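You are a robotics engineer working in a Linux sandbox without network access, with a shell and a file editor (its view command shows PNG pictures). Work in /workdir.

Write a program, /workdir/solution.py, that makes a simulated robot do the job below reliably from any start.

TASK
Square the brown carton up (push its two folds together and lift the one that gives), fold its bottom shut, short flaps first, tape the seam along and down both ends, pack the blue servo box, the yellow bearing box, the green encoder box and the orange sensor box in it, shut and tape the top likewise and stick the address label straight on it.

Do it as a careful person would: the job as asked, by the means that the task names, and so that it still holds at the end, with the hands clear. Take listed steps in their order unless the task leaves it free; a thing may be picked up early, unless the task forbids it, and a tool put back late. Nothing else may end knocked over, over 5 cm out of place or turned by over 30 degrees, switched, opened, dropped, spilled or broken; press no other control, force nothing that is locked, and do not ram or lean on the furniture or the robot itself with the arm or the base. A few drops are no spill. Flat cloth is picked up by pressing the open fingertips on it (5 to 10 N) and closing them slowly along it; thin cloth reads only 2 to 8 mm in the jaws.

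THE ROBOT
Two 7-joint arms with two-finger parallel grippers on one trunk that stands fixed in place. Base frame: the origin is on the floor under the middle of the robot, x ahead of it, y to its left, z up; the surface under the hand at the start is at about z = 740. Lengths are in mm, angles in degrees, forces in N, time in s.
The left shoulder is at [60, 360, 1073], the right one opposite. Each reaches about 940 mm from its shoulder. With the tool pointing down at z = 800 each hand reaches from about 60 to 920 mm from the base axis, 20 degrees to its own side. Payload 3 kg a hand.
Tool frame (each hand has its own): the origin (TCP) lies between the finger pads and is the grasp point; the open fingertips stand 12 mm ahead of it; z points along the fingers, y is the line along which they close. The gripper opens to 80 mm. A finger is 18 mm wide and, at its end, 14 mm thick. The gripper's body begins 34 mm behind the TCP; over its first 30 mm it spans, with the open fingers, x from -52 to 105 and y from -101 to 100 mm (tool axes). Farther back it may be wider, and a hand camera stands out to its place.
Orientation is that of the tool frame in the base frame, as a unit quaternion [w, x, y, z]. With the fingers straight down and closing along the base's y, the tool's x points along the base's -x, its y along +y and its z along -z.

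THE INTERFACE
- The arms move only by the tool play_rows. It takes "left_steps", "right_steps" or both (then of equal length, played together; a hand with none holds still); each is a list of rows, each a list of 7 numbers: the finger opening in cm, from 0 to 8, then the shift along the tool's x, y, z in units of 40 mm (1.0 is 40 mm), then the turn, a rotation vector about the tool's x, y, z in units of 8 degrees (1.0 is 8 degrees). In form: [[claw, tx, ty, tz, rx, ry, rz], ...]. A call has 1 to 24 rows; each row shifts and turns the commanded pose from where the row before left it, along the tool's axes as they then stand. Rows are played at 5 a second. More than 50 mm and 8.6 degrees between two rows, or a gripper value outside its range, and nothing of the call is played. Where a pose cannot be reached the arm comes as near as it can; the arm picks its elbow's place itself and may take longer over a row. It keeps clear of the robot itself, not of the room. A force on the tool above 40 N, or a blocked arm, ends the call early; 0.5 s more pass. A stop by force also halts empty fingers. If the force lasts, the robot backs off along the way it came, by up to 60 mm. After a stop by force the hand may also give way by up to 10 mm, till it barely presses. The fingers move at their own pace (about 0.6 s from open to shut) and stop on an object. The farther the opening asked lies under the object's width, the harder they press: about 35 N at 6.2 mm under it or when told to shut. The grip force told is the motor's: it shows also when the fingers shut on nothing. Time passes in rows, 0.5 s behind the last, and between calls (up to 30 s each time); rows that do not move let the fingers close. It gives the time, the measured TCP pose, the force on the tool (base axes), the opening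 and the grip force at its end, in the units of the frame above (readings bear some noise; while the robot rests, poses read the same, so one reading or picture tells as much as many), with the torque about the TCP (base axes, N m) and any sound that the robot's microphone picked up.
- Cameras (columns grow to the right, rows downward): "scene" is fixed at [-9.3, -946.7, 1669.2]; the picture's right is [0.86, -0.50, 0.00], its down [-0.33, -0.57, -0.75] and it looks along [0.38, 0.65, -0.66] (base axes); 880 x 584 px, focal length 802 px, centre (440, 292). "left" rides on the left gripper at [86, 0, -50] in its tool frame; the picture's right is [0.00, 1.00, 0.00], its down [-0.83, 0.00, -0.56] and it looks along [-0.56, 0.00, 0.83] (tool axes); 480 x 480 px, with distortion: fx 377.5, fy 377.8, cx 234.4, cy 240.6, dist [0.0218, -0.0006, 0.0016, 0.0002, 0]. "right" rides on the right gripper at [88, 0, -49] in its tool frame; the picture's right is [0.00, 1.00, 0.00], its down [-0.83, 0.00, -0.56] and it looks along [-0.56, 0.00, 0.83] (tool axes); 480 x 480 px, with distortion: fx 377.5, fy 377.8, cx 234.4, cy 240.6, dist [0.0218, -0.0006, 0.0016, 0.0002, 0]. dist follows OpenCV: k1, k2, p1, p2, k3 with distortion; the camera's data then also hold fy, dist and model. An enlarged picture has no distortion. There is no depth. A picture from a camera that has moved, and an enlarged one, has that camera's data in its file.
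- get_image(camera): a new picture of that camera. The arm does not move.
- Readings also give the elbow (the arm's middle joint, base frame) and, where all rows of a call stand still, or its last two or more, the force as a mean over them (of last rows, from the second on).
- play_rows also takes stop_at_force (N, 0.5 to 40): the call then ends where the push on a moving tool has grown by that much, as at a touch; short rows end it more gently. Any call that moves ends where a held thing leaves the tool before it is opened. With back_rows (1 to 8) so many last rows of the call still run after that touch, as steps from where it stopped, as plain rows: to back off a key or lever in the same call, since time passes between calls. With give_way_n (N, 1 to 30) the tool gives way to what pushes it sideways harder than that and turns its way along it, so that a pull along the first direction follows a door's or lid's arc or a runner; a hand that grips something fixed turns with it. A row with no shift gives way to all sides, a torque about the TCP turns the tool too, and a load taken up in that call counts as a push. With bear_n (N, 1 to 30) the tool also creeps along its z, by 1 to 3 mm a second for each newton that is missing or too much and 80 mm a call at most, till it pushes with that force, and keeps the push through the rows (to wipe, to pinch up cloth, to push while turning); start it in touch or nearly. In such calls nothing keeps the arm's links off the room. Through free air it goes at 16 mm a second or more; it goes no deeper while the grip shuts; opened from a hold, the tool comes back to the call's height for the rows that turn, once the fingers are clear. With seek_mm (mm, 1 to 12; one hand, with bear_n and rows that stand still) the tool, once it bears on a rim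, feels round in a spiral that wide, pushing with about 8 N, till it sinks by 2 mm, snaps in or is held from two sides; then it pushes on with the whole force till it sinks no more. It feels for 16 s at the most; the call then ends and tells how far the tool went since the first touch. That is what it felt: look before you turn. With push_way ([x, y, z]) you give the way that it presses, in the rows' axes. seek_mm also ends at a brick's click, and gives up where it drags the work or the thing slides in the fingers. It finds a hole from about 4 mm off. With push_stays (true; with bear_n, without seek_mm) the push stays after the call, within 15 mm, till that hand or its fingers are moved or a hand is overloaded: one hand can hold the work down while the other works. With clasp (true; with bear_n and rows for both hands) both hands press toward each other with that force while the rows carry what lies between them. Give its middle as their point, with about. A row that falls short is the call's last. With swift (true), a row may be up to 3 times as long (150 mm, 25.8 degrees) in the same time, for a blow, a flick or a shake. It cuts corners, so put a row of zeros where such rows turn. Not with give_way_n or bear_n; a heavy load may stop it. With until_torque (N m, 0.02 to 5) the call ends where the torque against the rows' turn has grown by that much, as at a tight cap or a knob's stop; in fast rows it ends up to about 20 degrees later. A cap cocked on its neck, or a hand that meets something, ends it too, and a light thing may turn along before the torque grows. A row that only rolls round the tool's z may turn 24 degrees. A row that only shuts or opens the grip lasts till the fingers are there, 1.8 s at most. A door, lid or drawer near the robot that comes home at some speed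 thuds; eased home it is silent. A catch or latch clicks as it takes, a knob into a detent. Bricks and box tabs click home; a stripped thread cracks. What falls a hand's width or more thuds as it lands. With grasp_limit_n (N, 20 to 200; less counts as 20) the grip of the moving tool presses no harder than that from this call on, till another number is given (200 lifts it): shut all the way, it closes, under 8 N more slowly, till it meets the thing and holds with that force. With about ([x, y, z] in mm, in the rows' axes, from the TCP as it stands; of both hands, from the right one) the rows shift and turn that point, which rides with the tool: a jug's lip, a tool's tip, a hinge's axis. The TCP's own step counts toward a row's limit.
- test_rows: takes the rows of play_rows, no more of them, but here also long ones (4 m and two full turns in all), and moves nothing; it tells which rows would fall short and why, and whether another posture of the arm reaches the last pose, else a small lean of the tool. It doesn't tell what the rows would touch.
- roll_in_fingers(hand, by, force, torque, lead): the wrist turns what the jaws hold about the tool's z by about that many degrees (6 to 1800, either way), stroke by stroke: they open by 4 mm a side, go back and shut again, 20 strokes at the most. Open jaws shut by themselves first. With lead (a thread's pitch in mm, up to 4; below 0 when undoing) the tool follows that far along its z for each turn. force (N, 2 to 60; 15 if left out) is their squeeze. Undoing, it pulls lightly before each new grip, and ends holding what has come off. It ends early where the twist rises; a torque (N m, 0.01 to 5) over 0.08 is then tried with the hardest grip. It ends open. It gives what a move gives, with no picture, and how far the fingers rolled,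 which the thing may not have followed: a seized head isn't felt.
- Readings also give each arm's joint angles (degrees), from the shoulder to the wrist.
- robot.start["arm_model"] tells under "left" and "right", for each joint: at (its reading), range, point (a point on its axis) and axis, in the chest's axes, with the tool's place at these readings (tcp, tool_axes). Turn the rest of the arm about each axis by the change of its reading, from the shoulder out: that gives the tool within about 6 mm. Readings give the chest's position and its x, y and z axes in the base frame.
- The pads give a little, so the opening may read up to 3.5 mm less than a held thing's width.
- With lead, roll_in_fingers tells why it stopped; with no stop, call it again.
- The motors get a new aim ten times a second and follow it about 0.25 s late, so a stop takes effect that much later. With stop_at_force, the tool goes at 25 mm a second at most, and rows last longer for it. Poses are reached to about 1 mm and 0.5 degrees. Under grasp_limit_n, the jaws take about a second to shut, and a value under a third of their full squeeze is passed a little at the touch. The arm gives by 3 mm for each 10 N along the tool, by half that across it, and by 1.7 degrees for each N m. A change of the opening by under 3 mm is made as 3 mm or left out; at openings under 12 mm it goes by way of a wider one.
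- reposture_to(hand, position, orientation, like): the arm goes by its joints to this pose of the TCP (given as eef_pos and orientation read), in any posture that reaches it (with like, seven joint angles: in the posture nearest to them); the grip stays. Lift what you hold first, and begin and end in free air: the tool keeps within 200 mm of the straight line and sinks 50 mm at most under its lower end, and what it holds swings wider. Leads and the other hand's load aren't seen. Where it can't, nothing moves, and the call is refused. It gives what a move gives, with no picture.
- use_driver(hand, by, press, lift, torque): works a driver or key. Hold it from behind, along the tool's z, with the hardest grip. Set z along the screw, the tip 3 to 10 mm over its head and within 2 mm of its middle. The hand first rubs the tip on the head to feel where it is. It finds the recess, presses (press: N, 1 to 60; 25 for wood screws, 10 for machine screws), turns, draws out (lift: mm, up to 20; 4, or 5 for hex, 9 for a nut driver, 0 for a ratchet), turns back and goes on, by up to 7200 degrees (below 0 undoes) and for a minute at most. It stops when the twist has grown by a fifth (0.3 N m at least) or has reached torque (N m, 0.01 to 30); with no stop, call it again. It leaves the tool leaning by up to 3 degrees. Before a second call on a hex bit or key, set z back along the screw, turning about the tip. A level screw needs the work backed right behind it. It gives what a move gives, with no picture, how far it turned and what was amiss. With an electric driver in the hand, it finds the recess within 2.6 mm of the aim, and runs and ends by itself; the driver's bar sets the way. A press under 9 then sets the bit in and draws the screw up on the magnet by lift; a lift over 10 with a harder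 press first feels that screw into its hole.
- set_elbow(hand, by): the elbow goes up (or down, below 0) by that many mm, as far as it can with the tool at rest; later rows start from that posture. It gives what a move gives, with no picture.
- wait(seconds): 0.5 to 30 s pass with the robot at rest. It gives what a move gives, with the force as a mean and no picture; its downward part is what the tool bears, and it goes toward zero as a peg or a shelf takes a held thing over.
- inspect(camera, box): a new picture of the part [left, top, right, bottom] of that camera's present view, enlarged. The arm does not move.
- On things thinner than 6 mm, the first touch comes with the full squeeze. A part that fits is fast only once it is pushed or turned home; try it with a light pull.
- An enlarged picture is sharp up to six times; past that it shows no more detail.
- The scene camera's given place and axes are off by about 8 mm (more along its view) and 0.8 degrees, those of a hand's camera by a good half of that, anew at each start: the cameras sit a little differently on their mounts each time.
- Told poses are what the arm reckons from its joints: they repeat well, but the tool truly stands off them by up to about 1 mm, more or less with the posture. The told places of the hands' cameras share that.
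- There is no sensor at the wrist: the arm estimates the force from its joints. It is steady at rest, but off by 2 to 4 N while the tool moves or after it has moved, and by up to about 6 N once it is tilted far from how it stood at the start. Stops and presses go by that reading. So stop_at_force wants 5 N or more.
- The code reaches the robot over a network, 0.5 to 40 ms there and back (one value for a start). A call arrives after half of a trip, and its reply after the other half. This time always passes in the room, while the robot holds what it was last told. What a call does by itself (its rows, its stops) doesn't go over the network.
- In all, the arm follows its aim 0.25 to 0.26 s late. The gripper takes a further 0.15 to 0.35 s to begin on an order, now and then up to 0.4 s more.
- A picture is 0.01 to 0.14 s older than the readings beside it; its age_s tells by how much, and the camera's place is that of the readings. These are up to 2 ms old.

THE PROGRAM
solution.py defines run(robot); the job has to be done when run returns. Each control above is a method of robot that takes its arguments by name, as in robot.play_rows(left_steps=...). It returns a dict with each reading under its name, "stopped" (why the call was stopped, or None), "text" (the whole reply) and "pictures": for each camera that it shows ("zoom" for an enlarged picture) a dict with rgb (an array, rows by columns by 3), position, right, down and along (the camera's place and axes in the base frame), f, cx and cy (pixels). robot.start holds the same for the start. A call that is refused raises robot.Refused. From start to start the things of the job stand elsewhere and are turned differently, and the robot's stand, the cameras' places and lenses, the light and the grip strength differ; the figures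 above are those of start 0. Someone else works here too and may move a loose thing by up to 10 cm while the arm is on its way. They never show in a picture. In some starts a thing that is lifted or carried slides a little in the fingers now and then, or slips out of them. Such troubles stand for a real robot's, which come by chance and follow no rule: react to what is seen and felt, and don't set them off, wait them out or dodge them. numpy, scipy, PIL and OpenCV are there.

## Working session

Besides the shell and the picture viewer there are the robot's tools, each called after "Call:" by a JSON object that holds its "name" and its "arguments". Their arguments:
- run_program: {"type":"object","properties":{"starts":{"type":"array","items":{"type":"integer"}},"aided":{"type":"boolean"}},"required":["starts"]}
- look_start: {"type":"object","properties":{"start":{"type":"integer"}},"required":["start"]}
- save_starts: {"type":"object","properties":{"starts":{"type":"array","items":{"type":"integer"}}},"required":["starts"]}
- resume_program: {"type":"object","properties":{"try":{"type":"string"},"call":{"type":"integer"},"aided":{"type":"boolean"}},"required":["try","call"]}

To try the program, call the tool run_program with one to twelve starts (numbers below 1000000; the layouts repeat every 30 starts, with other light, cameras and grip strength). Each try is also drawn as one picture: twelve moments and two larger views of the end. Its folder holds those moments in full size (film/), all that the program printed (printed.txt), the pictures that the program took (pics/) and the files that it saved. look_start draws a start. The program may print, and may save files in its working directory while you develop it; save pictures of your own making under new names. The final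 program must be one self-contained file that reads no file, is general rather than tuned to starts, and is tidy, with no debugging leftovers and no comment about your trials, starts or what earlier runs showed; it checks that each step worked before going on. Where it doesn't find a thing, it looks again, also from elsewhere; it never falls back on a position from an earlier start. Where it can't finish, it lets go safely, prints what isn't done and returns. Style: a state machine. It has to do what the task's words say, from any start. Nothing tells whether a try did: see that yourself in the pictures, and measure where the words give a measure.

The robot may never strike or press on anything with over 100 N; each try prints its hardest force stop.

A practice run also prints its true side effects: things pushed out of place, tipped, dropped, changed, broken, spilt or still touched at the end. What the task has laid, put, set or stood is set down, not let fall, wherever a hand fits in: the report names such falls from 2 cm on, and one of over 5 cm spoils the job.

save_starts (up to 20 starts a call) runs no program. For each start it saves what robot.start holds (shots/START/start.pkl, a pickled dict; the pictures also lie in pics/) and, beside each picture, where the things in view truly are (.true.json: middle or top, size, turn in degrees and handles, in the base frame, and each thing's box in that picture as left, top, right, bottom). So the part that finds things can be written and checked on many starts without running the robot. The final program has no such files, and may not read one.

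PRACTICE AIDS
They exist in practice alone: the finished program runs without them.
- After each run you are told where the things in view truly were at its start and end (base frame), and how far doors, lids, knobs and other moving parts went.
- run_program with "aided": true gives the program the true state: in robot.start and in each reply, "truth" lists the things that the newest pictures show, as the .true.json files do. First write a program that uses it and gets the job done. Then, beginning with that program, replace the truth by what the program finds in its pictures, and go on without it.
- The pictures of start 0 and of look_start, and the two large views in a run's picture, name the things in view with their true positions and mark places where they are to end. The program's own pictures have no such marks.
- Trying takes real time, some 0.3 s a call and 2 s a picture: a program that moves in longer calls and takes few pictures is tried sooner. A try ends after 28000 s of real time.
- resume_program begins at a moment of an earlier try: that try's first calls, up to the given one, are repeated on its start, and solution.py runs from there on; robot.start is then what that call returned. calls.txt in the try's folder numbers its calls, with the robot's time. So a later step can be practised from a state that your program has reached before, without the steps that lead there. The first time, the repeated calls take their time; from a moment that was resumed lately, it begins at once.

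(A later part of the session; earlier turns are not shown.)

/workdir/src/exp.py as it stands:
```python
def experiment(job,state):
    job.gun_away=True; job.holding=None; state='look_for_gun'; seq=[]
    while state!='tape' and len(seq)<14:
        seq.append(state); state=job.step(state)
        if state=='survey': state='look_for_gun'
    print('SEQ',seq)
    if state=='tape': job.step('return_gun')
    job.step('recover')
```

View /workdir/runs/098_start144/side.png

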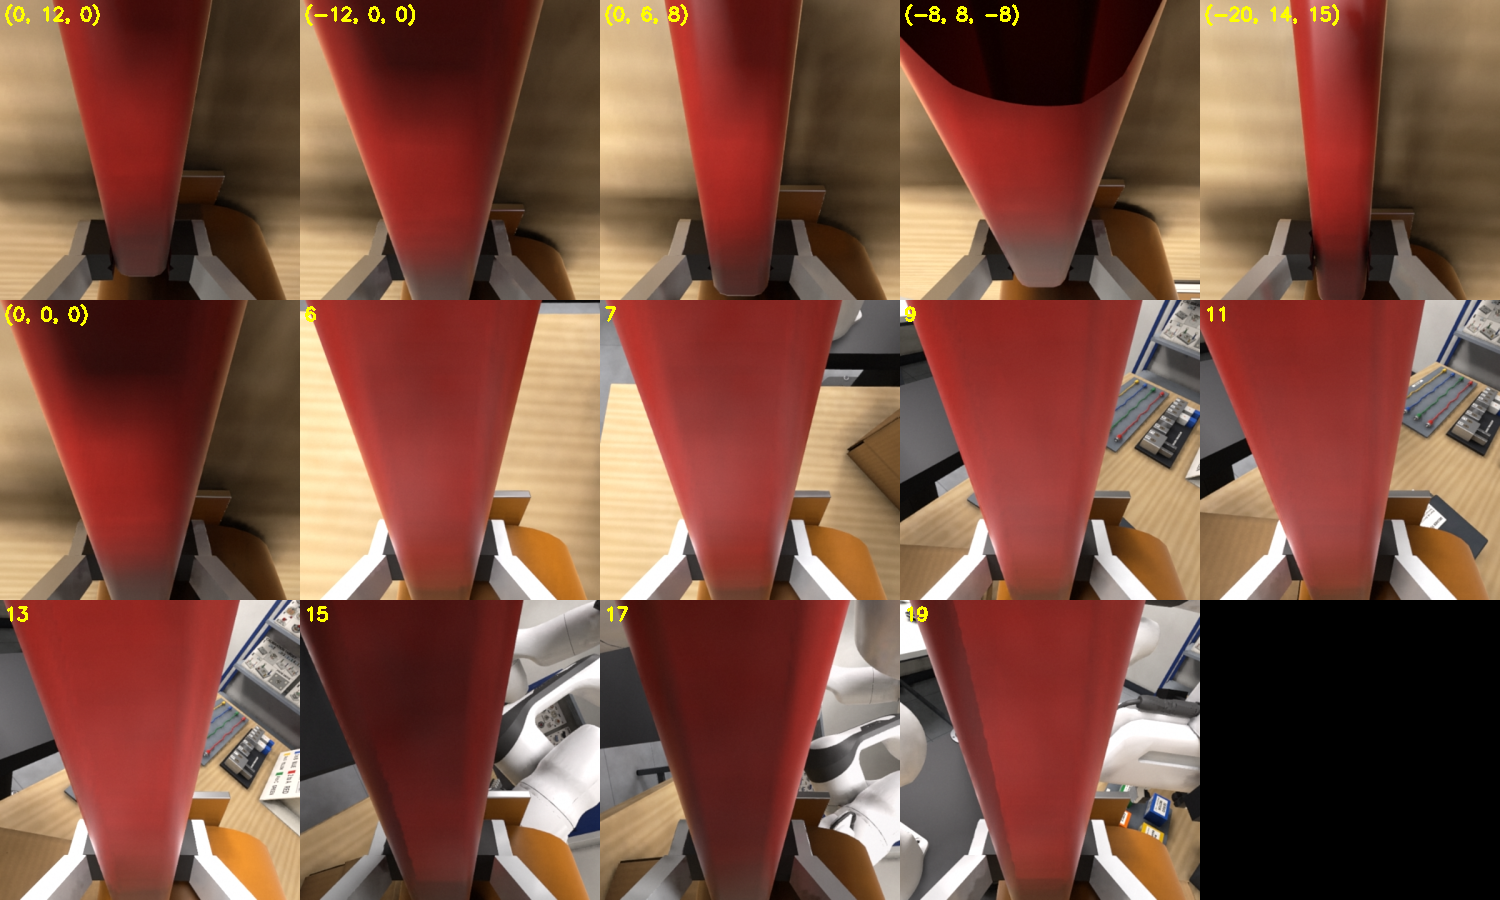

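```bash
cd /workdir && wc -l src/*.py && cat mk.sh && sed -n 1,330p src/job.py
```

```text
  249 src/core.py
   52 src/devhead.py
  104 src/devtail.py
    8 src/exp.py
  753 src/job.py
  486 src/sight.py
 1652 total
#!/bin/bash
# mk.sh exp : core+sight+job+dev overlay+experiment ; mk.sh dev : full job with logging ; mk.sh final
cd /workdir/src; touch sight.py job.py devtail.py
case "$1" in
 final) cat core.py sight.py job.py > ../solution.py;;
 dev) cat core.py sight.py job.py devhead.py devtail.py > ../solution.py;;
 *) cat core.py sight.py job.py devhead.py devtail.py exp.py > ../solution.py;;
esac
python3 -m py_compile ../solution.py

# ---------------------------------------------------------------- the job

FLAT_STATION = (440, -214, -90)    # places for the carton where both arms have room: x, y and heading
BOTTOM_STATION = (440, -213, 90)
TAPE_STATION = (440, -200, 40)
TURN_STATION = (424, -206, 0)
PACK_STATION = (440, -205, 0)
SPARE_STATION = (440, -310, 0)
GUN_STATION = (490, -550, -40)     # likewise for the handle of a gun that has fallen over
PARK = {"left": (vec(400, 560, 1120), down(0)), "right": (vec(430, -520, 1120), down(0))}
GUN_GRIP = (vec(52.5, 0, 0), tilted(-X, -10))    # the hand's pose in the gun's axes
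BOX_TILT, BOX_DEPTH = 35, 4                      # so held, a box goes to the carton's floor with the hand clear of the walls
SHUT = 85                                        # a short flap that rests higher would jam the long ones
LABEL_SIDE = -53                                 # from the seam to the label's middle


class Job:
    """A state machine. Each state is a method that names the next one; "survey" checks on the carton between the steps."""

    TRIES = 12

    def __init__(self, robot):
        self.arms = Arms(robot)
        self.lenses = {hand: () for hand in HANDS}
        self.first_looks = itertools.cycle((vec(440, 120, 770), vec(490, 90, 770), vec(470, 160, 770)))
        self.carton = self.last_seen = Carton("lying", *FLAT_STATION, shear=2)
        self.taped = []
        self.packed = {}
        self.blocked = []
        self.holding, self.gun_away = None, False
        self.label = self.gun = self.gun_home = self.box = None

    def run(self, state="calibrate"):
        visits = Counter()
        while state != "done":
            visits[state, len(self.taped), len(self.packed)] += state != "survey"
            if visits[state, len(self.taped), len(self.packed)] > self.TRIES:
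                print(f"Gave up at '{state}'. Not done: {self.undone()}.")
                break
            state = self.step(state)
        for _ in range(self.TRIES):
            state = self.step("recover")
            if state in ("return_gun", "return_box"):
                self.step(state)
            elif self.step("withdraw") == "done":
                break

    def step(self, state):
        """Runs one state. Whatever goes wrong in it, the hands are lifted clear next."""
        try:
            return getattr(self, state)()
        except Exception as trouble:
            print(f"{state}: {trouble}")
            if "left the tool" in str(trouble):
                self.holding = None
            return "recover"

    def undone(self):
        steps = ["shutting and taping the bottom"] * ("bottom up" not in self.taped)
        steps += [f"packing the {name} box" for name in BOX_SIZES if name not in self.packed]
        steps += ["shutting and taping the top"] * ("upright" not in self.taped)
        return ", ".join(steps + ["the label"])

    def recover(self):
        """Lifts the hands clear. A thing that is still in the fingers is dealt with first."""
        self.arms.wait(1.5)
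        if self.holding != "label" and self.arms.opening("right") < 10:
            self.holding = None
        for hand in sorted(HANDS, key=lambda hand: -self.arms.aim[hand][0][2]):
            if hand == "right" and self.holding:
                self.arms.rise(hand, min(self.arms.aim[hand][0][2] + 110, 1150) if self.holding == "gun" else 1040)
            else:
                self.arms.grip(hand, self.arms.opening(hand) + 12)
                self.arms.rise(hand, 1040, back=15)
                self.arms.settle(hand, PARK[hand])
        return {"gun": "return_gun", "box": "return_box", "label": "stick_label", None: "survey"}[self.holding]

    def withdraw(self):
        for hand in HANDS:
            self.arms.settle(hand, PARK[hand])
        return "done"

    # ------------------------------------------------------------ looking

    def view(self, hand):
        return View(self.arms.picture(hand), *self.lenses[hand])

    def aim_camera(self, hand, eye, target, yaw=None):
        pose = looking(eye, target, yaw)
        self.arms.settle(hand, pose)
        self.arms.go(hand, (*pose, 80), rest=1 if self.arms.jaws[hand] > 60 else 5)

    def look(self, hand, eye, target, yaw=None):
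        self.aim_camera(hand, eye, target, yaw)
        return self.view(hand)

    def look_closely(self, thing):
        """Makes sure that a thing is still under the right hand. Someone may have moved it while the arm was on its way."""
        outlines = [Outlines(self.view("right"))]
        here, around = (evidence(outlines, best_solid(outlines, [thing], swing, reach, least=-1).shape())[1]
                        for swing, reach in ((4, 9), (9, 45)))
        if here < max(LIKELY, around - 0.2):
            raise Trouble("it is no longer where it was seen")

    def calibrate(self):
        """Finds how the hands' cameras sit and what colour cast they have, and where the label's feeder stands."""
        self.arms.both(lambda hand: (at_height(self.arms.aim[hand][0] - X * 30, 1100), down(0)), [()])
        self.arms.both(PARK.get, [()])
        spot, views = next(self.first_looks), []
        for hand, s in SIGN.items():
            for eye, yaw in ((vec(-40, 0, 350), 0), (vec(30, 110 * s, 310), -80 * s),
                             (vec(-150, 40 * s, 260), -10 * s), (vec(30, -60 * s, 380), 70 * s)):
                self.arms.go(hand, looking(spot + eye, spot, yaw), rest=1)
                views.append((hand, self.view(hand)))
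            self.arms.go(hand, PARK[hand])
        mounts, agreeing = mount_errors(views, FEEDER_TOP)
        self.lenses = {hand: (mounts[hand], colour_gains([v for h, v in views if h == hand])) for hand in HANDS}
        self.label = find_label([view for _, view in views[::2]], at_height(spot, FEEDER_TOP), 300)
        return "survey" if agreeing > 15 and self.label else "calibrate"

    def see_carton(self):
        """Looks at the carton from both sides; if need be again from elsewhere, and for it in any stance."""
        guesses = [self.carton] + [self.last_seen] * (self.last_seen != self.carton)
        for ahead, aside, up in ((-70, 290, 0), (60, 260, 90), (-130, 230, 120)):
            middle = self.carton.centre
            eye = at_height(middle, max(1160, middle[2] + 350) + up)
            for hand in sorted(HANDS, key=lambda hand: SIGN[hand] * (self.arms.aim[hand][0] - middle)[1]):
                self.aim_camera(hand, eye + vec(ahead, aside, 0) * SIGN[hand], middle)
            seen = find_carton([self.view(hand) for hand in HANDS], guesses)
            if seen:
                self.carton = self.last_seen = seen
                return seen
            guesses = [replace(self.carton, stance="lying", heading=-90, shear=shear) for shear in (2, 30, 60, 90)]
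            guesses += [replace(self.carton, stance=stance, heading=heading, shear=90)
                        for stance in ("bottom up", "on end", "upright") for heading in (0, 60, 120)]
        raise Trouble("the carton is not to be seen")

    def survey(self):
        """Looks at the carton, and names the step that it needs next."""
        carton = self.see_carton()
        short, long = min(carton.flaps[:2]), carton.flaps[2:]
        if carton.stance == "lying":
            if carton.shear > 83:
                return "stand_bottom_up"
            return "square" if carton.shear > 8 or carton.near(FLAT_STATION, 12, 5) else "slide_flat"
        if carton.stance in self.taped and self.gun_away:
            return "look_for_gun"
        if carton.stance == "upright" and "upright" in self.taped:
            return "check_label"
        if carton.stance == "on end" or carton.stance in self.taped:
            return "swing" if carton.stance == "bottom up" and not carton.near(TURN_STATION, 30, 10) else "stand_upright"
        if carton.stance == "upright" and len(self.packed) < len(BOX_SIZES):
            return "count_boxes" if max(long) < -42 else "spread_long_flaps"
        if min(long) > 36:
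            return "check_tape" if min(long) > 80 else self.before_taping()
        if carton.stance == "bottom up" and short < SHUT:
            return "fold_both_short_flaps"
        if abs(carton.flaps[3 if carton.stance == "bottom up" else 0]) < 10 and not carton.near(TAPE_STATION, 12, 4):
            return "steer"
        return "fold_short_flap" if short < SHUT else "fold_long_flaps"

    def before_taping(self):
        return "look_for_gun" if self.carton.near(TAPE_STATION, 22, 8) else "swing"

    # ------------------------------------------------------------ squaring up

    def slide_flat(self):
        """Drags the flat carton under the fingertips of both hands to where both hands have room."""
        def pressing(hand, done, lift=0):
            now = self.carton.toward(FLAT_STATION, done)
            ahead, left, up = (-120, 0, 6.5) if hand == "left" else (120, 35, 9.5)
            point = at_height(now.point(ahead, left, 0), TABLE + up + lift)
            return (*placed(point, tilted(way(now.heading) * -SIGN[hand], 6), TIP_FAR_EDGE), 0)

        self.arms.both(pressing, [(0, 200), (0, 45)])
        self.arms.both(pressing, [(0, 12)], step=15)
        self.arms.both(pressing, [(0,)], step=2.5)
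        self.arms.both(pressing, [(done,) for done in np.linspace(0, 1, 7)], step=10, turn=3, rest=1)
        self.arms.both(pressing, [(1, 100)])
        self.carton = self.carton.toward(FLAT_STATION)
        return "survey"

    def square(self):
        """Squeezes the folds till the right one lifts, and bends the walls past square so that they stay.

        The left fingertips have to slide just over the table, so they feel for it first.
        """
        arms, carton, u = self.arms, self.carton, way(self.carton.heading)

        def travel(shear):
            """The left fingers' lean and travel, and the left fold's: the hand's body nudges the rising wall."""
            lean, slide = np.interp(shear, [50, 75], [0, 14]), np.interp(shear, [20, 70], [0, 95])
            nudge = max(43 * cosd(lean) - z * sind(lean) - (z * cosd(lean) + 43 * sind(lean)) * cosd(shear) / sind(shear)
                        for z in (69, 107))
            return lean, slide, slide + max(nudge, 0)

        first, table = max(carton.shear, 2), TABLE
        origin = at_height(carton.centre, 0) - u * (110 + 80 * cosd(first) + travel(first)[2])

        def pushing(hand, shear, gap=0, lift=0):
            lean, slide, fold = travel(shear)
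            squeeze = 0 if gap else np.interp(shear, [8, 20, 40], [19, 10, 5])
            if hand == "left":
                point = origin + u * (slide + 0.6 * squeeze - gap) + Z * (table + 2.5 + 20 * sind(lean) + lift)
                return (*placed(point, tilted(-u, gap - lean), TIP_FAR_EDGE), 60)
            point = origin + u * (220 + fold + 160 * cosd(shear) - 0.4 * squeeze + gap)
            point += Z * (TABLE + 6.4 + 160 * sind(shear) + lift)
            return (*placed(point, tilted(u, np.interp(shear, [30, 90], [8, 48])), vec(-9, 0, 2)), 60)

        arms.settle("right", pushing("right", first, 8, 250), [-30, 0, 30, 150, 60, 40, -120])
        arms.both(pushing, [(first, 8, 70)])
        arms.both(pushing, [(first, 8, 12), (first, 7, 5)], step=15)
        if first < 20:
            arms.go("left", pushing("left", first, 7, -5.5), step=2, rest=1)
            p, r = arms.pose("left")
            table = min((p + r @ TIP_FAR_EDGE)[2], TABLE + 3)
        arms.both(pushing, [(first, 5)], step=6, rest=1)
        arms.trim()
        arms.both(pushing, [(first,)], step=10, rest=1)
        if first < 20:
            arms.both(pushing, [(s,) for s in (4, 6, 8, 12, 20) if s > first], step=10, turn=4, rest=1)
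            if sum(np.linalg.norm(arms.pose(hand)[0] - arms.aim[hand][0]) for hand in HANDS) > 13:
                arms.both(pushing, [(12,), (first,), (first, 8)], step=10)
                raise Trouble("the fold did not give")
        arms.both(pushing, [(s,) for s in (30, 40, 50, 60, 70, 80, 90, 97) if s > first], step=10, turn=4, rest=1)
        p, r = arms.aim["left"]
        arms.go("left", (p - u * 30 + Z * 10, r), (p - u * 90 + Z * 170, r), (vec(450, 130, 1050), r))
        p, r = arms.aim["right"]

        def arc(shear):
            return p + 160 * (u * (cosd(shear) - cosd(101)) + Z * (sind(shear) - sind(101))), r

        arms.go("right", *map(arc, (110, 120, 128, 134, 137)), step=12, rest=2)
        arms.wait(8)
        arms.go("right", *map(arc, (128, 120, 110, 100, 93)), step=12, rest=1)
        arms.shift("right", u * 15 + Z * 60)
        x, y, _ = origin + u * (110 + travel(97)[2])
        self.carton = replace(carton, x=x, y=y, shear=90)
        return "survey"

    # ------------------------------------------------------------ moving the carton

    def clasp_and_turn(self, goal, axes, contact, turn, hands, height):
        """Takes the carton between the fingertips of both hands, lifts it, turns it and sets it down.

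        axes: the heading from the right hand to the left one, at the start and at the end.
        contact: how far ahead of the carton's middle and above it the fingertips press.
        turn: about the line between the hands; above 0, the top goes away from the robot.
        hands: half their distance, their tilts, their roll at the start and their opening.
        height: that of the carton's middle, by how much of the turn is done.
        """
        arms, start = self.arms, self.carton
        half, tilts, roll, opening = hands

        def clasping(hand, done, z, gap=0):
            axis = way(axes[0] + (axes[1] - axes[0]) * done)
            inward, swing, tilt = -SIGN[hand] * axis, rot(axis, turn * done), tilts[HANDS.index(hand)]
            middle = at_height(start.centre + (goal.centre - start.centre) * done, z)
            middle += swing @ (np.cross(axis, Z) * contact[0] + Z * contact[1])
            r = swing @ rot(axis, roll) @ frame(inward * cosd(tilt) - Z * sind(tilt), Z)
            return (*placed(middle - inward * (half + gap), r, TIP_CAMERA_EDGE), opening)

        z0, z1 = start.centre[2], goal.centre[2]
        for hand in HANDS:
            like = [15, 5, 20, 135, 115, 70, roll + 20] if hand == "left" else [-20, 10, -10, 130, 60, 110, roll + 20]
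            arms.settle(hand, clasping(hand, 0, z0 + 190, 50), like)
        arms.both(clasping, [(0, z0 + 60, 25), (0, z0, 14)])
        arms.both(clasping, [(0, z0)], step=6, rest=2)
        self.carton = goal
        try:
            arms.both(clasping, [(done, height(done)) for done in np.linspace(0, 1, 13)], step=10, turn=3)
        except Trouble:
            arms.both(lambda hand: (arms.aim[hand][0] - Z * 45, arms.aim[hand][1]), [()], step=3, stop_at_force=5)
            raise
        arms.both(clasping, [(1, z1)], step=5, rest=2)
        arms.both(clasping, [(1, z1, 11)], step=5, rest=1)
        arms.both(clasping, [(1, z1 + 40, 13), (1, z1 + 150, 60)])

    def stand_bottom_up(self):
        self.clasp_and_turn(Carton("bottom up", *BOTTOM_STATION), (self.carton.heading + 180, 90), (-22, 48), 90,
                            (109.5, (0, 0), -15, 26), lambda done: np.interp(done, [0, 0.08, 0.92, 1], [853, 910, 910, 900]))
        return "survey"

    def stand_upright(self):
        """Turns the carton over in two quarter turns, by way of its end."""
        axes = (self.carton.heading + 90, 90)
        if self.carton.stance == "bottom up":
            self.clasp_and_turn(Carton("on end", *TURN_STATION).moved(-8, 0, 0), axes, (8, 15), -90, (78.5, (8, 0), 65, 50),
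                                lambda done: TABLE + 12 + 131 * cosd(90 * done) + 114 * sind(90 * done))
        else:
            self.clasp_and_turn(Carton("upright", *PACK_STATION), axes, (35, 25), -90, (78.5, (10, 10), 70, 30),
                                lambda done: TABLE + 12 + 114 * cosd(90 * done) + 53 * sind(90 * done))
        return "survey"

    def swing(self):
        """Slides the shut carton round between the fingertips of both hands, to where it is taped or turned over."""
        station = TURN_STATION if self.carton.stance in self.taped else TAPE_STATION

        def clasping(hand, done, gap=0, lift=0):
            now = self.carton.toward(station, done)
            point = now.point(0, SIGN[hand] * (SIDE - 0.5 + gap), LID - 22 + lift)
            return (*placed(point, tilted(way(now.heading + 90) * SIGN[hand], -22), TIP_FAR_EDGE), 70)

        self.arms.both(clasping, [(0, 18, 100), (0, 15, 20)])
        self.arms.both(clasping, [(0, 11), (0,)], step=6)
        self.arms.both(clasping, [(done,) for done in np.linspace(0, 1, 9)], step=9, turn=3, rest=1)
        self.arms.both(clasping, [(1, 15), (1, 23, 100)], step=15)
        self.carton = self.carton.toward(station)
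        return "survey"

    def steer(self, station=TAPE_STATION):
        """Slides the carton by a flap that still stands straight."""
        side, radius, rim = (-90, SIDE, LONG_HINGE + 81) if self.carton.stance == "bottom up" else (0, END, SHORT_HINGE + 80)

        def pinching(done, lift=0):
            now = self.carton.toward(station, done)
            return now.centre + way(now.heading + side) * radius + Z * (rim - 14 + lift), down(now.heading + side + 90)

        self.arms.go("right", (*pinching(0, 60), 50))
        self.arms.go("right", pinching(0), step=20)
        self.arms.grip("right", 0)
        self.arms.go("right", *map(pinching, np.linspace(0, 1, 8)), step=9, turn=3, rest=2)
        self.arms.grip("right", 50)
        self.arms.shift("right", Z * 70)
        self.carton = self.carton.toward(station)
        return "survey"

    def make_room(self):
        """Takes the carton away from a box that has come to lie under its flap."""
```

```bash
cd /workdir && sed -n 330,800p src/job.py
```

```text
        """Takes the carton away from a box that has come to lie under its flap."""
        return self.steer(SPARE_STATION)

    # ------------------------------------------------------------ flaps

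    def fold_both_short_flaps(self):
        """Bends the short flaps well past shut, so that they spring back no further than that.

        The empty carton would slide from one hand, so both push, each with its inner finger.
        """
        carton = self.carton

        def pushing(hand, inward, up):
            return carton.point(SIGN[hand] * (164 - inward), 0, SHORT_HINGE + 12 + up), down(carton.heading - 90), 80

        self.arms.both(pushing, [(-30, 120), (-15, 50)])
        self.arms.both(pushing, [(10, 48), (28, 30), (34, 4), (32, -14), (27, -30)], step=10, rest=1)
        self.arms.wait(6)
        self.arms.both(pushing, [(28, -10), (25, 10), (10, 30), (-10, 50)], step=10)
        self.arms.both(pushing, [(-20, 110)])
        self.carton = carton.with_flap(0, 88).with_flap(1, 88)
        return "survey"

    def fold_short_flap(self):
        """The same for one short flap of the packed carton."""
        carton, r = self.carton, tilted(way(self.carton.heading + 90), 10)
        which = 0 if carton.flaps[0] < SHUT else 1

        def pushing(inward, up):
            return (*placed(carton.point((1, -1)[which] * (END - inward), 0, SHORT_HINGE + up), r, TIP_FAR_EDGE), 0)

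        self.arms.settle("right", PARK["right"])
        self.arms.go("left", pushing(-35, 140), pushing(-25, 72))
        path = [(-14, 72), (5, 70), (28, 58), (46, 32), (54, 4), (52, -15), (38, -38)]
        self.arms.go("left", *[pushing(*point) for point in path], step=10, rest=1)
        self.arms.wait(5)
        self.arms.go("left", *[pushing(*point) for point in ((49, -24), (56, -8), (58, 10))], step=12)
        self.arms.go("left", pushing(58, 140))
        self.carton = carton.with_flap(which, 88)
        return "survey"

    def fold_long_flaps(self):
        """Presses both long flaps shut for a while; they spring back about half way."""
        carton, lean = self.carton, 22

        def pushing(hand, radius, angle, gap=2, back=0):
            out = way(carton.heading + 90) * SIGN[hand]

            def ray(a):
                return Z * cosd(a) - out * sind(a)

            reach = ray(angle) * radius if angle >= -lean else ray(angle) * 81 - ray(-lean) * (81 - radius)
            point = carton.point(0, SIDE * SIGN[hand], LONG_HINGE) + reach + gap * ray(angle - 90) + back * ray(-lean)
            return (*placed(point, tilted(out, -lean), TIP_FAR_EDGE if angle < 68 else TIP_CAMERA_EDGE), 70)

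        first = min(carton.flaps[2:]) - 16
        self.arms.both(pushing, [(62, first, 2, 100)])
        self.arms.both(pushing, [(62, first)], step=20)
        angles = [a for a in (-55, -40, -22, 0, 15, 30, 45, 60, 75) if a > first + 6]
        self.arms.both(pushing, [(np.interp(a, [0, 60, 75], [62, 48, 34]), a) for a in angles], step=10)
        self.arms.both(pushing, [(30, 90), (30, 90, -4)], step=3, rest=1)
        self.arms.wait(4)
        self.arms.both(pushing, [(35, 70), (50, 45), (60, 20, 10), (60, 0, 20, 80)], step=15)
        self.carton = replace(carton, flaps=(88, 88, 50, 50))
        return "survey"

    def spread_long_flaps(self):
        """Bends the long flaps outward, which makes room for a hand in the carton."""
        carton = self.carton

        def pushing(hand, radius, angle, gap=1.5):
            out = way(carton.heading + 90) * SIGN[hand]
            point = carton.point(0, SIGN[hand] * (SIDE + radius * sind(angle) - gap * cosd(angle)),
                                 LONG_HINGE + radius * cosd(angle) + gap * sind(angle))
            return (*placed(point, tilted(out, -15), TIP_CAMERA_EDGE if angle < 50 else TIP_FAR_EDGE), 70)

        self.arms.both(pushing, [(140, 0, 16), (60, 0, 16)])
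        self.arms.both(pushing, [(60, angle) for angle in (0, 15, 30, 45, 60, 75, 92)], step=10, rest=1)
        self.arms.wait(3)
        self.arms.both(pushing, [(60, 65), (60, 40), (70, 20, 10), (130, 0, 0)], step=15)
        self.carton = replace(carton, flaps=(0, 0, -52, -52))
        return "survey"

    # ------------------------------------------------------------ taping

    @staticmethod
    def at_gun(gun, pitch=0, lift=0):
        """The hand's pose on a gun that is tipped up on its nose by pitch."""
        nose, axes = gun.centre + gun.axes @ GUN_NOSE + Z * lift, gun.axes @ rot(Y, pitch)
        return nose + axes @ (GUN_GRIP[0] - GUN_NOSE), axes @ GUN_GRIP[1]

    def see_gun(self, spot):
        """Looks at a spot with the hand turned both ways, which cancels what is left of the camera's error."""
        views = [self.look("right", spot - way(yaw) * 60 + Z * 370, spot, yaw) for yaw in (100, -80)]
        return find_gun(views) or (find_fallen_gun(views) if self.gun_away else None)

    def look_for_gun(self):
        """Names what the gun needs next. After slipping out of the fingers it may lie anywhere, on any side."""
        spots = (vec(435, -535, 770), vec(435, -430, 770), vec(520, -640, 770))
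        gun = next(filter(None, map(self.see_gun, spots)), None)
        if gun and self.gun_away:
            gun = self.see_gun(at_height(gun.centre + gun.axes[:, 0] * 88, 770))
        if gun is None:
            raise Trouble("the tape gun is not to be seen")
        self.gun, up = gun, round(gun.axes[2, 2])
        if up > 0:
            return "drag_gun" if self.gun_away and not gun.near(self.gun_home.station, 45, 20) else "take_gun"
        return "flip_gun" if up < 0 and gun.near(GUN_STATION, 30, 15) else "drag_gun"

    def grip_gun(self, pose, width, like=None, limit=200):
        arms, (p, r) = self.arms, pose
        arms.settle("right", (p + Z * 220, r), like)
        arms.go("right", (p + Z * 50, r), rest=1)
        self.look_closely(self.gun)
        arms.go("right", (p + Z * 40, r, width + 21))
        if arms.go("right", pose, step=5, stop_at_force=10):
            raise Trouble("something is in the way of the fingers")
        if abs(arms.grip("right", 0, limit) - width) > 3 + width / 20:
            raise Trouble("the fingers missed the gun")

    def take_gun(self):
        """Tips the gun up on its nose before lifting it: held flat, it would droop in the jaws."""
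        gun = self.gun
        self.grip_gun(self.at_gun(gun), 21, [-45, 0, 35, 150, 60, 40, -70])
        self.holding, self.gun_away, self.gun_home = "gun", True, self.gun_home or gun
        self.arms.go("right", *[self.at_gun(gun, pitch) for pitch in range(5, 61, 5)], step=20)
        self.arms.go("right", self.at_gun(gun, 60, 200), step=20)
        return "return_gun" if self.carton.stance in self.taped else "tape"

    def return_gun(self):
        gun = self.gun_home
        self.arms.go("right", self.at_gun(gun, 60, 220), self.at_gun(gun, 60, 20), step=30)
        self.arms.go("right", self.at_gun(gun, 60, 1), step=8)
        self.arms.go("right", *[self.at_gun(gun, pitch, 1) for pitch in (*range(55, 0, -5), 2, 0)], step=20, rest=1)
        self.arms.grip("right", 42)
        self.holding, self.gun_away = None, False
        self.arms.go("right", self.at_gun(gun, 10, 10), self.at_gun(gun, 30, 180))
        return "survey"

    def drag_gun(self):
        """Drags the gun home, or, if it has fallen over, to where there is room. From its edge it is leaned onto its plate."""
        arms, gun, up = self.arms, self.gun, round(self.gun.axes[2, 2])
        station = self.gun_home.station if up > 0 else GUN_STATION
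        handle, plate, roll = (vec(52, 0, 0), 6, 21), (vec(60, 12, -27), 0, 55), (GUN_HUB * (1, 1, 0) - Z * 2, 44, 54)
        point, above, width = {1: handle, -1: plate, 0: roll}[up]

        def dragging(done):
            now = gun.toward(station, done)
            return now.centre + now.axes @ point + Z * above, down(now.heading)

        self.grip_gun(dragging(0), width)
        arms.go("right", *map(dragging, np.linspace(0, 1, 9)), step=12, turn=4, rest=1)
        if up == 0:
            (p, r), over = dragging(1), -gun.toward(station).axes[:, 2]
            edge = at_height(p + over * 25, TABLE + 1)
            leans = [rot(np.cross(Z, over), angle) for angle in range(9, 46, 9)]
            arms.go("right", *[(edge + lean @ (p - edge), lean @ r) for lean in leans], turn=4.5, rest=1)
        arms.grip("right", 80)
        arms.shift("right", -70 * arms.aim["right"][1][:, 2], step=10)
        arms.rise("right", 980)
        return "survey"

    def flip_gun(self):
        """Lifts the upturned gun by its butt till it hangs from the fingers, and lays it down the other way round."""
        arms, gun, butt = self.arms, self.gun, vec(-45, 0, -3)
        laid = replace(gun, centre=at_height(gun.centre, TABLE + 29), axes=rot(Z, gun.heading))

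        def raised(lying, pitch, lift):
            nose = lying.centre + lying.axes @ GUN_NOSE
            return nose + rot(way(lying.heading + 90), pitch) @ lying.axes @ (butt - GUN_NOSE) + Z * lift

        def hand(turn, tilt):
            return tilted(way(gun.heading + turn), tilt)

        self.grip_gun((raised(gun, 0, 0), hand(0, 5)), 21, limit=25)
        arms.go("right", *[(raised(gun, pitch, pitch / 3), hand(0, 5)) for pitch in range(10, 81, 10)], step=15)
        arms.go("right", *[(raised(laid, 80, 35), r) for r in (hand(-90, 5), hand(-180, 5), hand(-180, -48))], step=15, turn=6)
        arms.go("right", *[(raised(laid, pitch, 2), hand(-180, -0.6 * pitch)) for pitch in range(80, -1, -10)], step=12, rest=1)
        arms.grip("right", 44)
        arms.rise("right", 980)
        return "survey"

    def tape(self):
        """Rolls the tape up the far end, along the seam and down the near end, while the left hand holds the flaps."""
        arms, carton, lid = self.arms, self.carton, self.carton.point(0, 0, LID)
        toward, left = -way(carton.heading), way(carton.heading + 90)

        def rolling(along, up, lean, aside=0):
            shaft = -Z * cosd(lean) - toward * sind(lean)
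            axes = frame(-left, shaft)
            return lid + toward * along + Z * up - left * aside + axes @ (GUN_GRIP[0] - ROLLER), axes @ GUN_GRIP[1]

        def roll(*path, step=6):
            arms.go("right", *[rolling(*point) for point in path], step=step, turn=4, rest=1)

        clear = rolling(-140, 110, 10, 130)
        arms.go("right", clear)
        arms.settle("right", clear, [-35, 30, 36, 95, 57, 100, 55])
        hold, r = lid + toward * 92 + Z * 12, tilted(toward, -8)
        arms.settle("left", (hold + Z * 150 + left * 60, r), [55, 25, -15, 105, 10, 55, 80])
        arms.go("left", (hold + Z * 110, r, 56), (hold + Z * 65, r))
        arms.go("left", (hold - Z * 6, r), step=10, rest=2)
        arms.go("right", rolling(-140, 70, 10), rolling(-138, 20, 10))
        roll((-132, -50, 10), step=15)
        roll((-114, -50, 10))
        roll((-110, -5, 10))
        roll((-113, 3, 12), (-113, 9, 17), (-111, 12.5, 21), (-106, 12, 23), (-104, 8.5, 23), (-95, 8, 23))
        arms.shift("left", Z * 30, step=10)
        hold, r = lid + left * 63, tilted(left, -32)
        arms.go("left", (hold + Z * 60 + left * 40, r, 40), placed(hold + Z * 15, r, TIP_CAMERA_EDGE))
        arms.go("left", placed(hold - Z * 8, r, TIP_CAMERA_EDGE), step=6, rest=2)
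        roll((-70, 7.5, 25), (-25, 7, 32), step=8)
        arms.settle("right", arms.aim["right"], [-5, 0, -3, 138, 57, 105, 0])
        roll((0, 6.5, 35), (60, 6, 45), (106, 4, 56), step=8)
        roll((114, 5, 64), (120, 3, 72), (125, 0, 78), (131, -3, 82), (132, -10, 82))
        roll((126, -12, 82), (121, -13, 82), (119, -52, 80))
        roll((135, -50, 75))
        arms.shift("left", Z * 25, step=15)
        arms.go("left", (hold + Z * 150 + left * 60, tilted(left, 5)))
        roll((140, -45, 50), (150, -40, 35), (160, 0, 25), (160, 40, 20), (160, 80, 10))
        self.carton = replace(carton, flaps=TAPED_DOWN)
        return "return_gun"

    def check_tape(self):
        """The tape has to lie all along the seam and well down both ends."""
        carton, seam, tails = self.carton, [], []
        for hand, end in SIGN.items():
            view = self.look(hand, carton.point(215 * end, 110 * end, 290), carton.point(90 * end, 0, 40))
            seam.append(taped_places(view, carton, [(ahead, LID) for ahead in range(-100, 101, 10)]))
            tails.append(taped_places(view, carton, [(end * (END + 3), LID - below) for below in range(12, 41, 4)]))
        if not (np.any(seam, axis=0).all() and np.all(tails)):
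            print("check_tape: the tape falls short")
            return self.before_taping()
        self.taped.append(carton.stance)
        return "survey"

    # ------------------------------------------------------------ packing

    def see_boxes(self, spot):
        """Looks at a spot from three sides. Notes the boxes that lie in the carton, and gives the others."""
        self.arms.settle("left", PARK["left"])
        outlines = [Outlines(self.look("right", spot + offset, spot, 0))
                    for offset in (vec(-100, -35, 310), vec(0, -150, 310), vec(80, -65, 330))]
        seen = {name: find_box(outlines, name) for name in BOX_SIZES if name not in self.packed}
        self.packed.update({name: box for name, box in seen.items() if box and self.carton.holds(box)})
        return {name: box for name, box in seen.items() if box and name not in self.packed}

    def count_boxes(self):
        if self.box:
            self.see_boxes(self.carton.centre)
        return "pick_box" if len(self.packed) < len(BOX_SIZES) else "survey"

    @staticmethod
    def at_box(box, side, lift=0):
        return at_height(box.centre, box.top - BOX_DEPTH + lift), tilted(way(side), BOX_TILT)

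    def find_boxes(self):
        """The boxes that are still to be packed. Where they have strayed, they are looked at again from close by."""
        for spot in (vec(390, 135, 770), vec(400, -30, 770), vec(370, 280, 770), vec(540, 0, 770), vec(430, -420, 770)):
            boxes = self.see_boxes(spot)
            if boxes:
                middle = np.mean([box.centre for box in boxes.values()], axis=0)
                return boxes if np.linalg.norm(middle - spot) < 105 else self.see_boxes(middle) or boxes
        return {}

    def grips(self, boxes):
        """The ways to take one of the boxes, the best first: the box, the camera's side, the width in the jaws,
        and the room between the hand and the carton."""
        feeder = Solid(at_height(self.label.centre + self.label.axes[:, 0] * 34, TABLE), self.label.axes, vec(145, 120, 152), [])
        carton = Solid(self.carton.centre, rot(Z, self.carton.heading), vec(228, 296, 256), [])
        shoulder = self.arms.chest + self.arms.model["left"]["point"][1]
        ranked = []
        for order, box in enumerate(boxes.values()):
            obstacles = [carton, feeder] + [other for other in boxes.values() if other is not box]
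            for across, turn in itertools.product(np.argsort(abs(box.axes[2]))[:2], (90, -90)):
                side, width = wrap(heading_of(box.axes[:, across]) + turn + 90) - 90, box.size[across]
                p, r = self.at_box(box, side)
                hand, wrist = p + hand_outline(width + 22) @ r.T, p - 245 * r[:, 2]
                rooms = [obstacle.distance(hand).min() for obstacle in obstacles] + [math.dist(wrist[:2], shoulder[:2]) - 205]
                failed = sum(np.linalg.norm(centre - box.centre) < 10 and abs(side - old) < 30 for centre, old in self.blocked)
                if -200 < side < 20:
                    ranked.append(((failed, -min(*rooms, 3), order, abs(side)), (box, side, width, rooms[0])))
        return [grip for _, grip in sorted(ranked, key=lambda each: each[0])]

    def pick_box(self):
        arms, boxes = self.arms, self.find_boxes()
        box, side, width, room = self.grips(boxes)[0] if boxes else (None, 0, 0, 0)
        if room <= 0 and not self.carton.near(SPARE_STATION, 30, 20):
            return "make_room"
        if box is None:
            raise Trouble("no further box is to be seen")
        self.blocked.append((box.centre, side))
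        arms.settle("right", self.at_box(box, side, 200))
        arms.go("right", self.at_box(box, side, 60), rest=1)
        self.look_closely(box)
        arms.go("right", (*self.at_box(box, side, 35), width + 22))
        arms.go("right", self.at_box(box, side), step=4, stop_at_force=9)
        if arms.pose("right")[0][2] > box.top + 2:
            raise Trouble("something is in the way of the fingers")
        if abs(arms.grip("right", 0, limit=25) - width) > 5:
            raise Trouble("the fingers missed the box")
        self.blocked.pop()
        self.holding, self.box = "box", (box, side, width)
        arms.go("right", self.at_box(box, side, 60), step=15)
        arms.go("right", self.at_box(box, side, 210), step=30)
        return "stow_box"

    def set_box_down(self, pose):
        """Lowers the box till it is felt to stand, about at this pose of the hand, and lets go."""
        arms, (p, r) = self.arms, pose
        if abs(arms.opening("right") - self.box[2]) > 5:
            raise Trouble("the box has slipped")
        if not arms.go("right", (p + Z * 14, r), step=10, stop_at_force=10):
            arms.go("right", (p - Z * 14, r), step=3, stop_at_force=7)
        if arms.pose("right")[0][2] > p[2] + 16:
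            raise Trouble("something is in the way of the box")
        arms.grip("right", self.box[2] + 12)
        self.holding = None
        arms.go("right", (at_height(p, 990), r), step=15)

    def stow_box(self):
        """The hand is nearly as wide as the carton is long, so the boxes go into two stacks across its middle."""
        carton, (box, side, _) = self.carton, self.box

        def floor(column):
            spot = carton.point(0, 39 * column, 0)
            under = [each.top for each in self.packed.values() if each.distance(at_height(spot, each.centre[2])) < 22]
            return max(under, default=TABLE + 7.5)

        column = min((-1, 1), key=floor)
        start, spot = self.arms.aim["right"][0], carton.point(0, 39 * column, 0)
        swing = carton.heading - 180 - 90 * column - side
        self.arms.go("right", *[(at_height(start + (spot - start) * done, 990), tilted(way(side + swing * done), BOX_TILT))
                                for done in np.linspace(0, 1, 7)], step=30)
        clear_of_flap = [25, -15, -5, 153, 52, 42, 69] if column > 0 else [-8, -9, 35, 143, -27, 65, -47]
        self.arms.settle("right", self.arms.aim["right"], clear_of_flap)
        height = 2 * (box.top - box.centre[2])
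        self.set_box_down((at_height(spot, floor(column) + height - BOX_DEPTH), self.arms.aim["right"][1]))
        return "survey"

    def return_box(self):
        box, side, _ = self.box
        self.arms.settle("right", self.at_box(box, side, 230))
        self.set_box_down(self.at_box(box, side))
        return "survey"

    # ------------------------------------------------------------ the label

    @staticmethod
    def at_label(tip, ahead, pitch):
        """The pose whose fingertips are at tip, one over the other, pointing ahead and pitched down."""
        return placed(tip, frame(ahead * cosd(pitch) - Z * sind(pitch), np.cross(ahead, Z)), TIP)

    def see_label(self, spot, reach):
        """Looks for the label round a spot; if need be again from elsewhere."""
        self.arms.settle("left", PARK["left"])
        for eyes in ((vec(-40, -110, 300), vec(-100, -20, 265)), (vec(-80, -40, 300), vec(10, -130, 300))):
            label = find_label([self.look("right", spot + eye, spot, 0) for eye in eyes], spot, reach)
            if label:
                return label
        return None

    def take_label(self):
        """Pinches the end of the label that stands out over its feeder, and peels it off.

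        The hand draws back while it shuts, so that the lower finger bends the label up and doesn't shove it along.
        """
        arms, label = self.arms, self.see_label(self.label.centre, 130)
        if label is None:
            raise Trouble("the label is not to be seen")
        ahead = way(label.heading)
        p, r = self.at_label(label.centre - ahead * 22 + Z * 9, ahead, 42)
        back = -r[:, 2]

        def pinching(opening):
            return p + (ahead * 0.3 - Z * 0.18) * opening, r, opening

        below = pinching(50)[0]
        arms.go("right", (vec(450, -50, 1080), down(90)), (below + back * 60 + Z * 100, r, 50), (below + back * 40, r))
        arms.go("right", pinching(50), step=10, rest=1)
        arms.go("right", *map(pinching, (40, 30, 20, 10, 0)), step=2)
        arms.grip("right", 0)
        self.holding = "label"
        arms.go("right", (p + back * 10 + Z * 15, r), (p + back * 25 + Z * 40, r), (p + back * 40 + Z * 60, r), step=5)
        arms.go("right", (at_height(p + back * 40, 1000), r), rest=1)
        if find_label([self.view("right")], label.centre, 25):
            self.holding = None
            raise Trouble("the label is still on its feeder")
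        return "stick_label"

    def stick_label(self):
        """Lays the label lengthwise on a long flap, its free end first, and presses it on."""
        arms, carton = self.arms, self.carton

        def laying(behind, up):
            return self.at_label(carton.point(behind - 35, LABEL_SIDE, LID + up), -way(carton.heading), 70)

        arms.go("right", laying(10, 160))
        arms.settle("right", laying(10, 160))
        arms.go("right", laying(10, 75), step=20)
        path = ((13, 66), (26, 57), (36, 50), (44, 41), (49, 30), (52, 16))
        arms.go("right", *[laying(*point) for point in path], step=5, rest=1)
        arms.grip("right", 14)
        self.holding = None
        arms.go("right", laying(60, 13), laying(72, 15), laying(72, 60), step=4)
        middle, r = carton.point(0, LABEL_SIDE, LID + 12), down(carton.heading - 90)
        for opening in (0, 26, 50):
            arms.go("right", (middle + Z * 12, r, opening), step=20, rest=3)
            arms.go("right", (middle - Z * 8, r), step=2, stop_at_force=8)
            arms.go("right", (middle + Z * 12, r), step=12)
        arms.shift("right", Z * 120)
        return "survey"

    def check_label(self):
        label = self.see_label(self.carton.point(0, LABEL_SIDE, LID), 70)
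        if label is None:
            return "take_label"
        askew = abs(wrap(label.heading - self.carton.heading, 180))
        print("The carton is packed, taped and labelled." if askew < 6 else f"Not done: the label is {askew:.0f} degrees askew.")
        return "done"


def run(robot):
    Job(robot).run()
```

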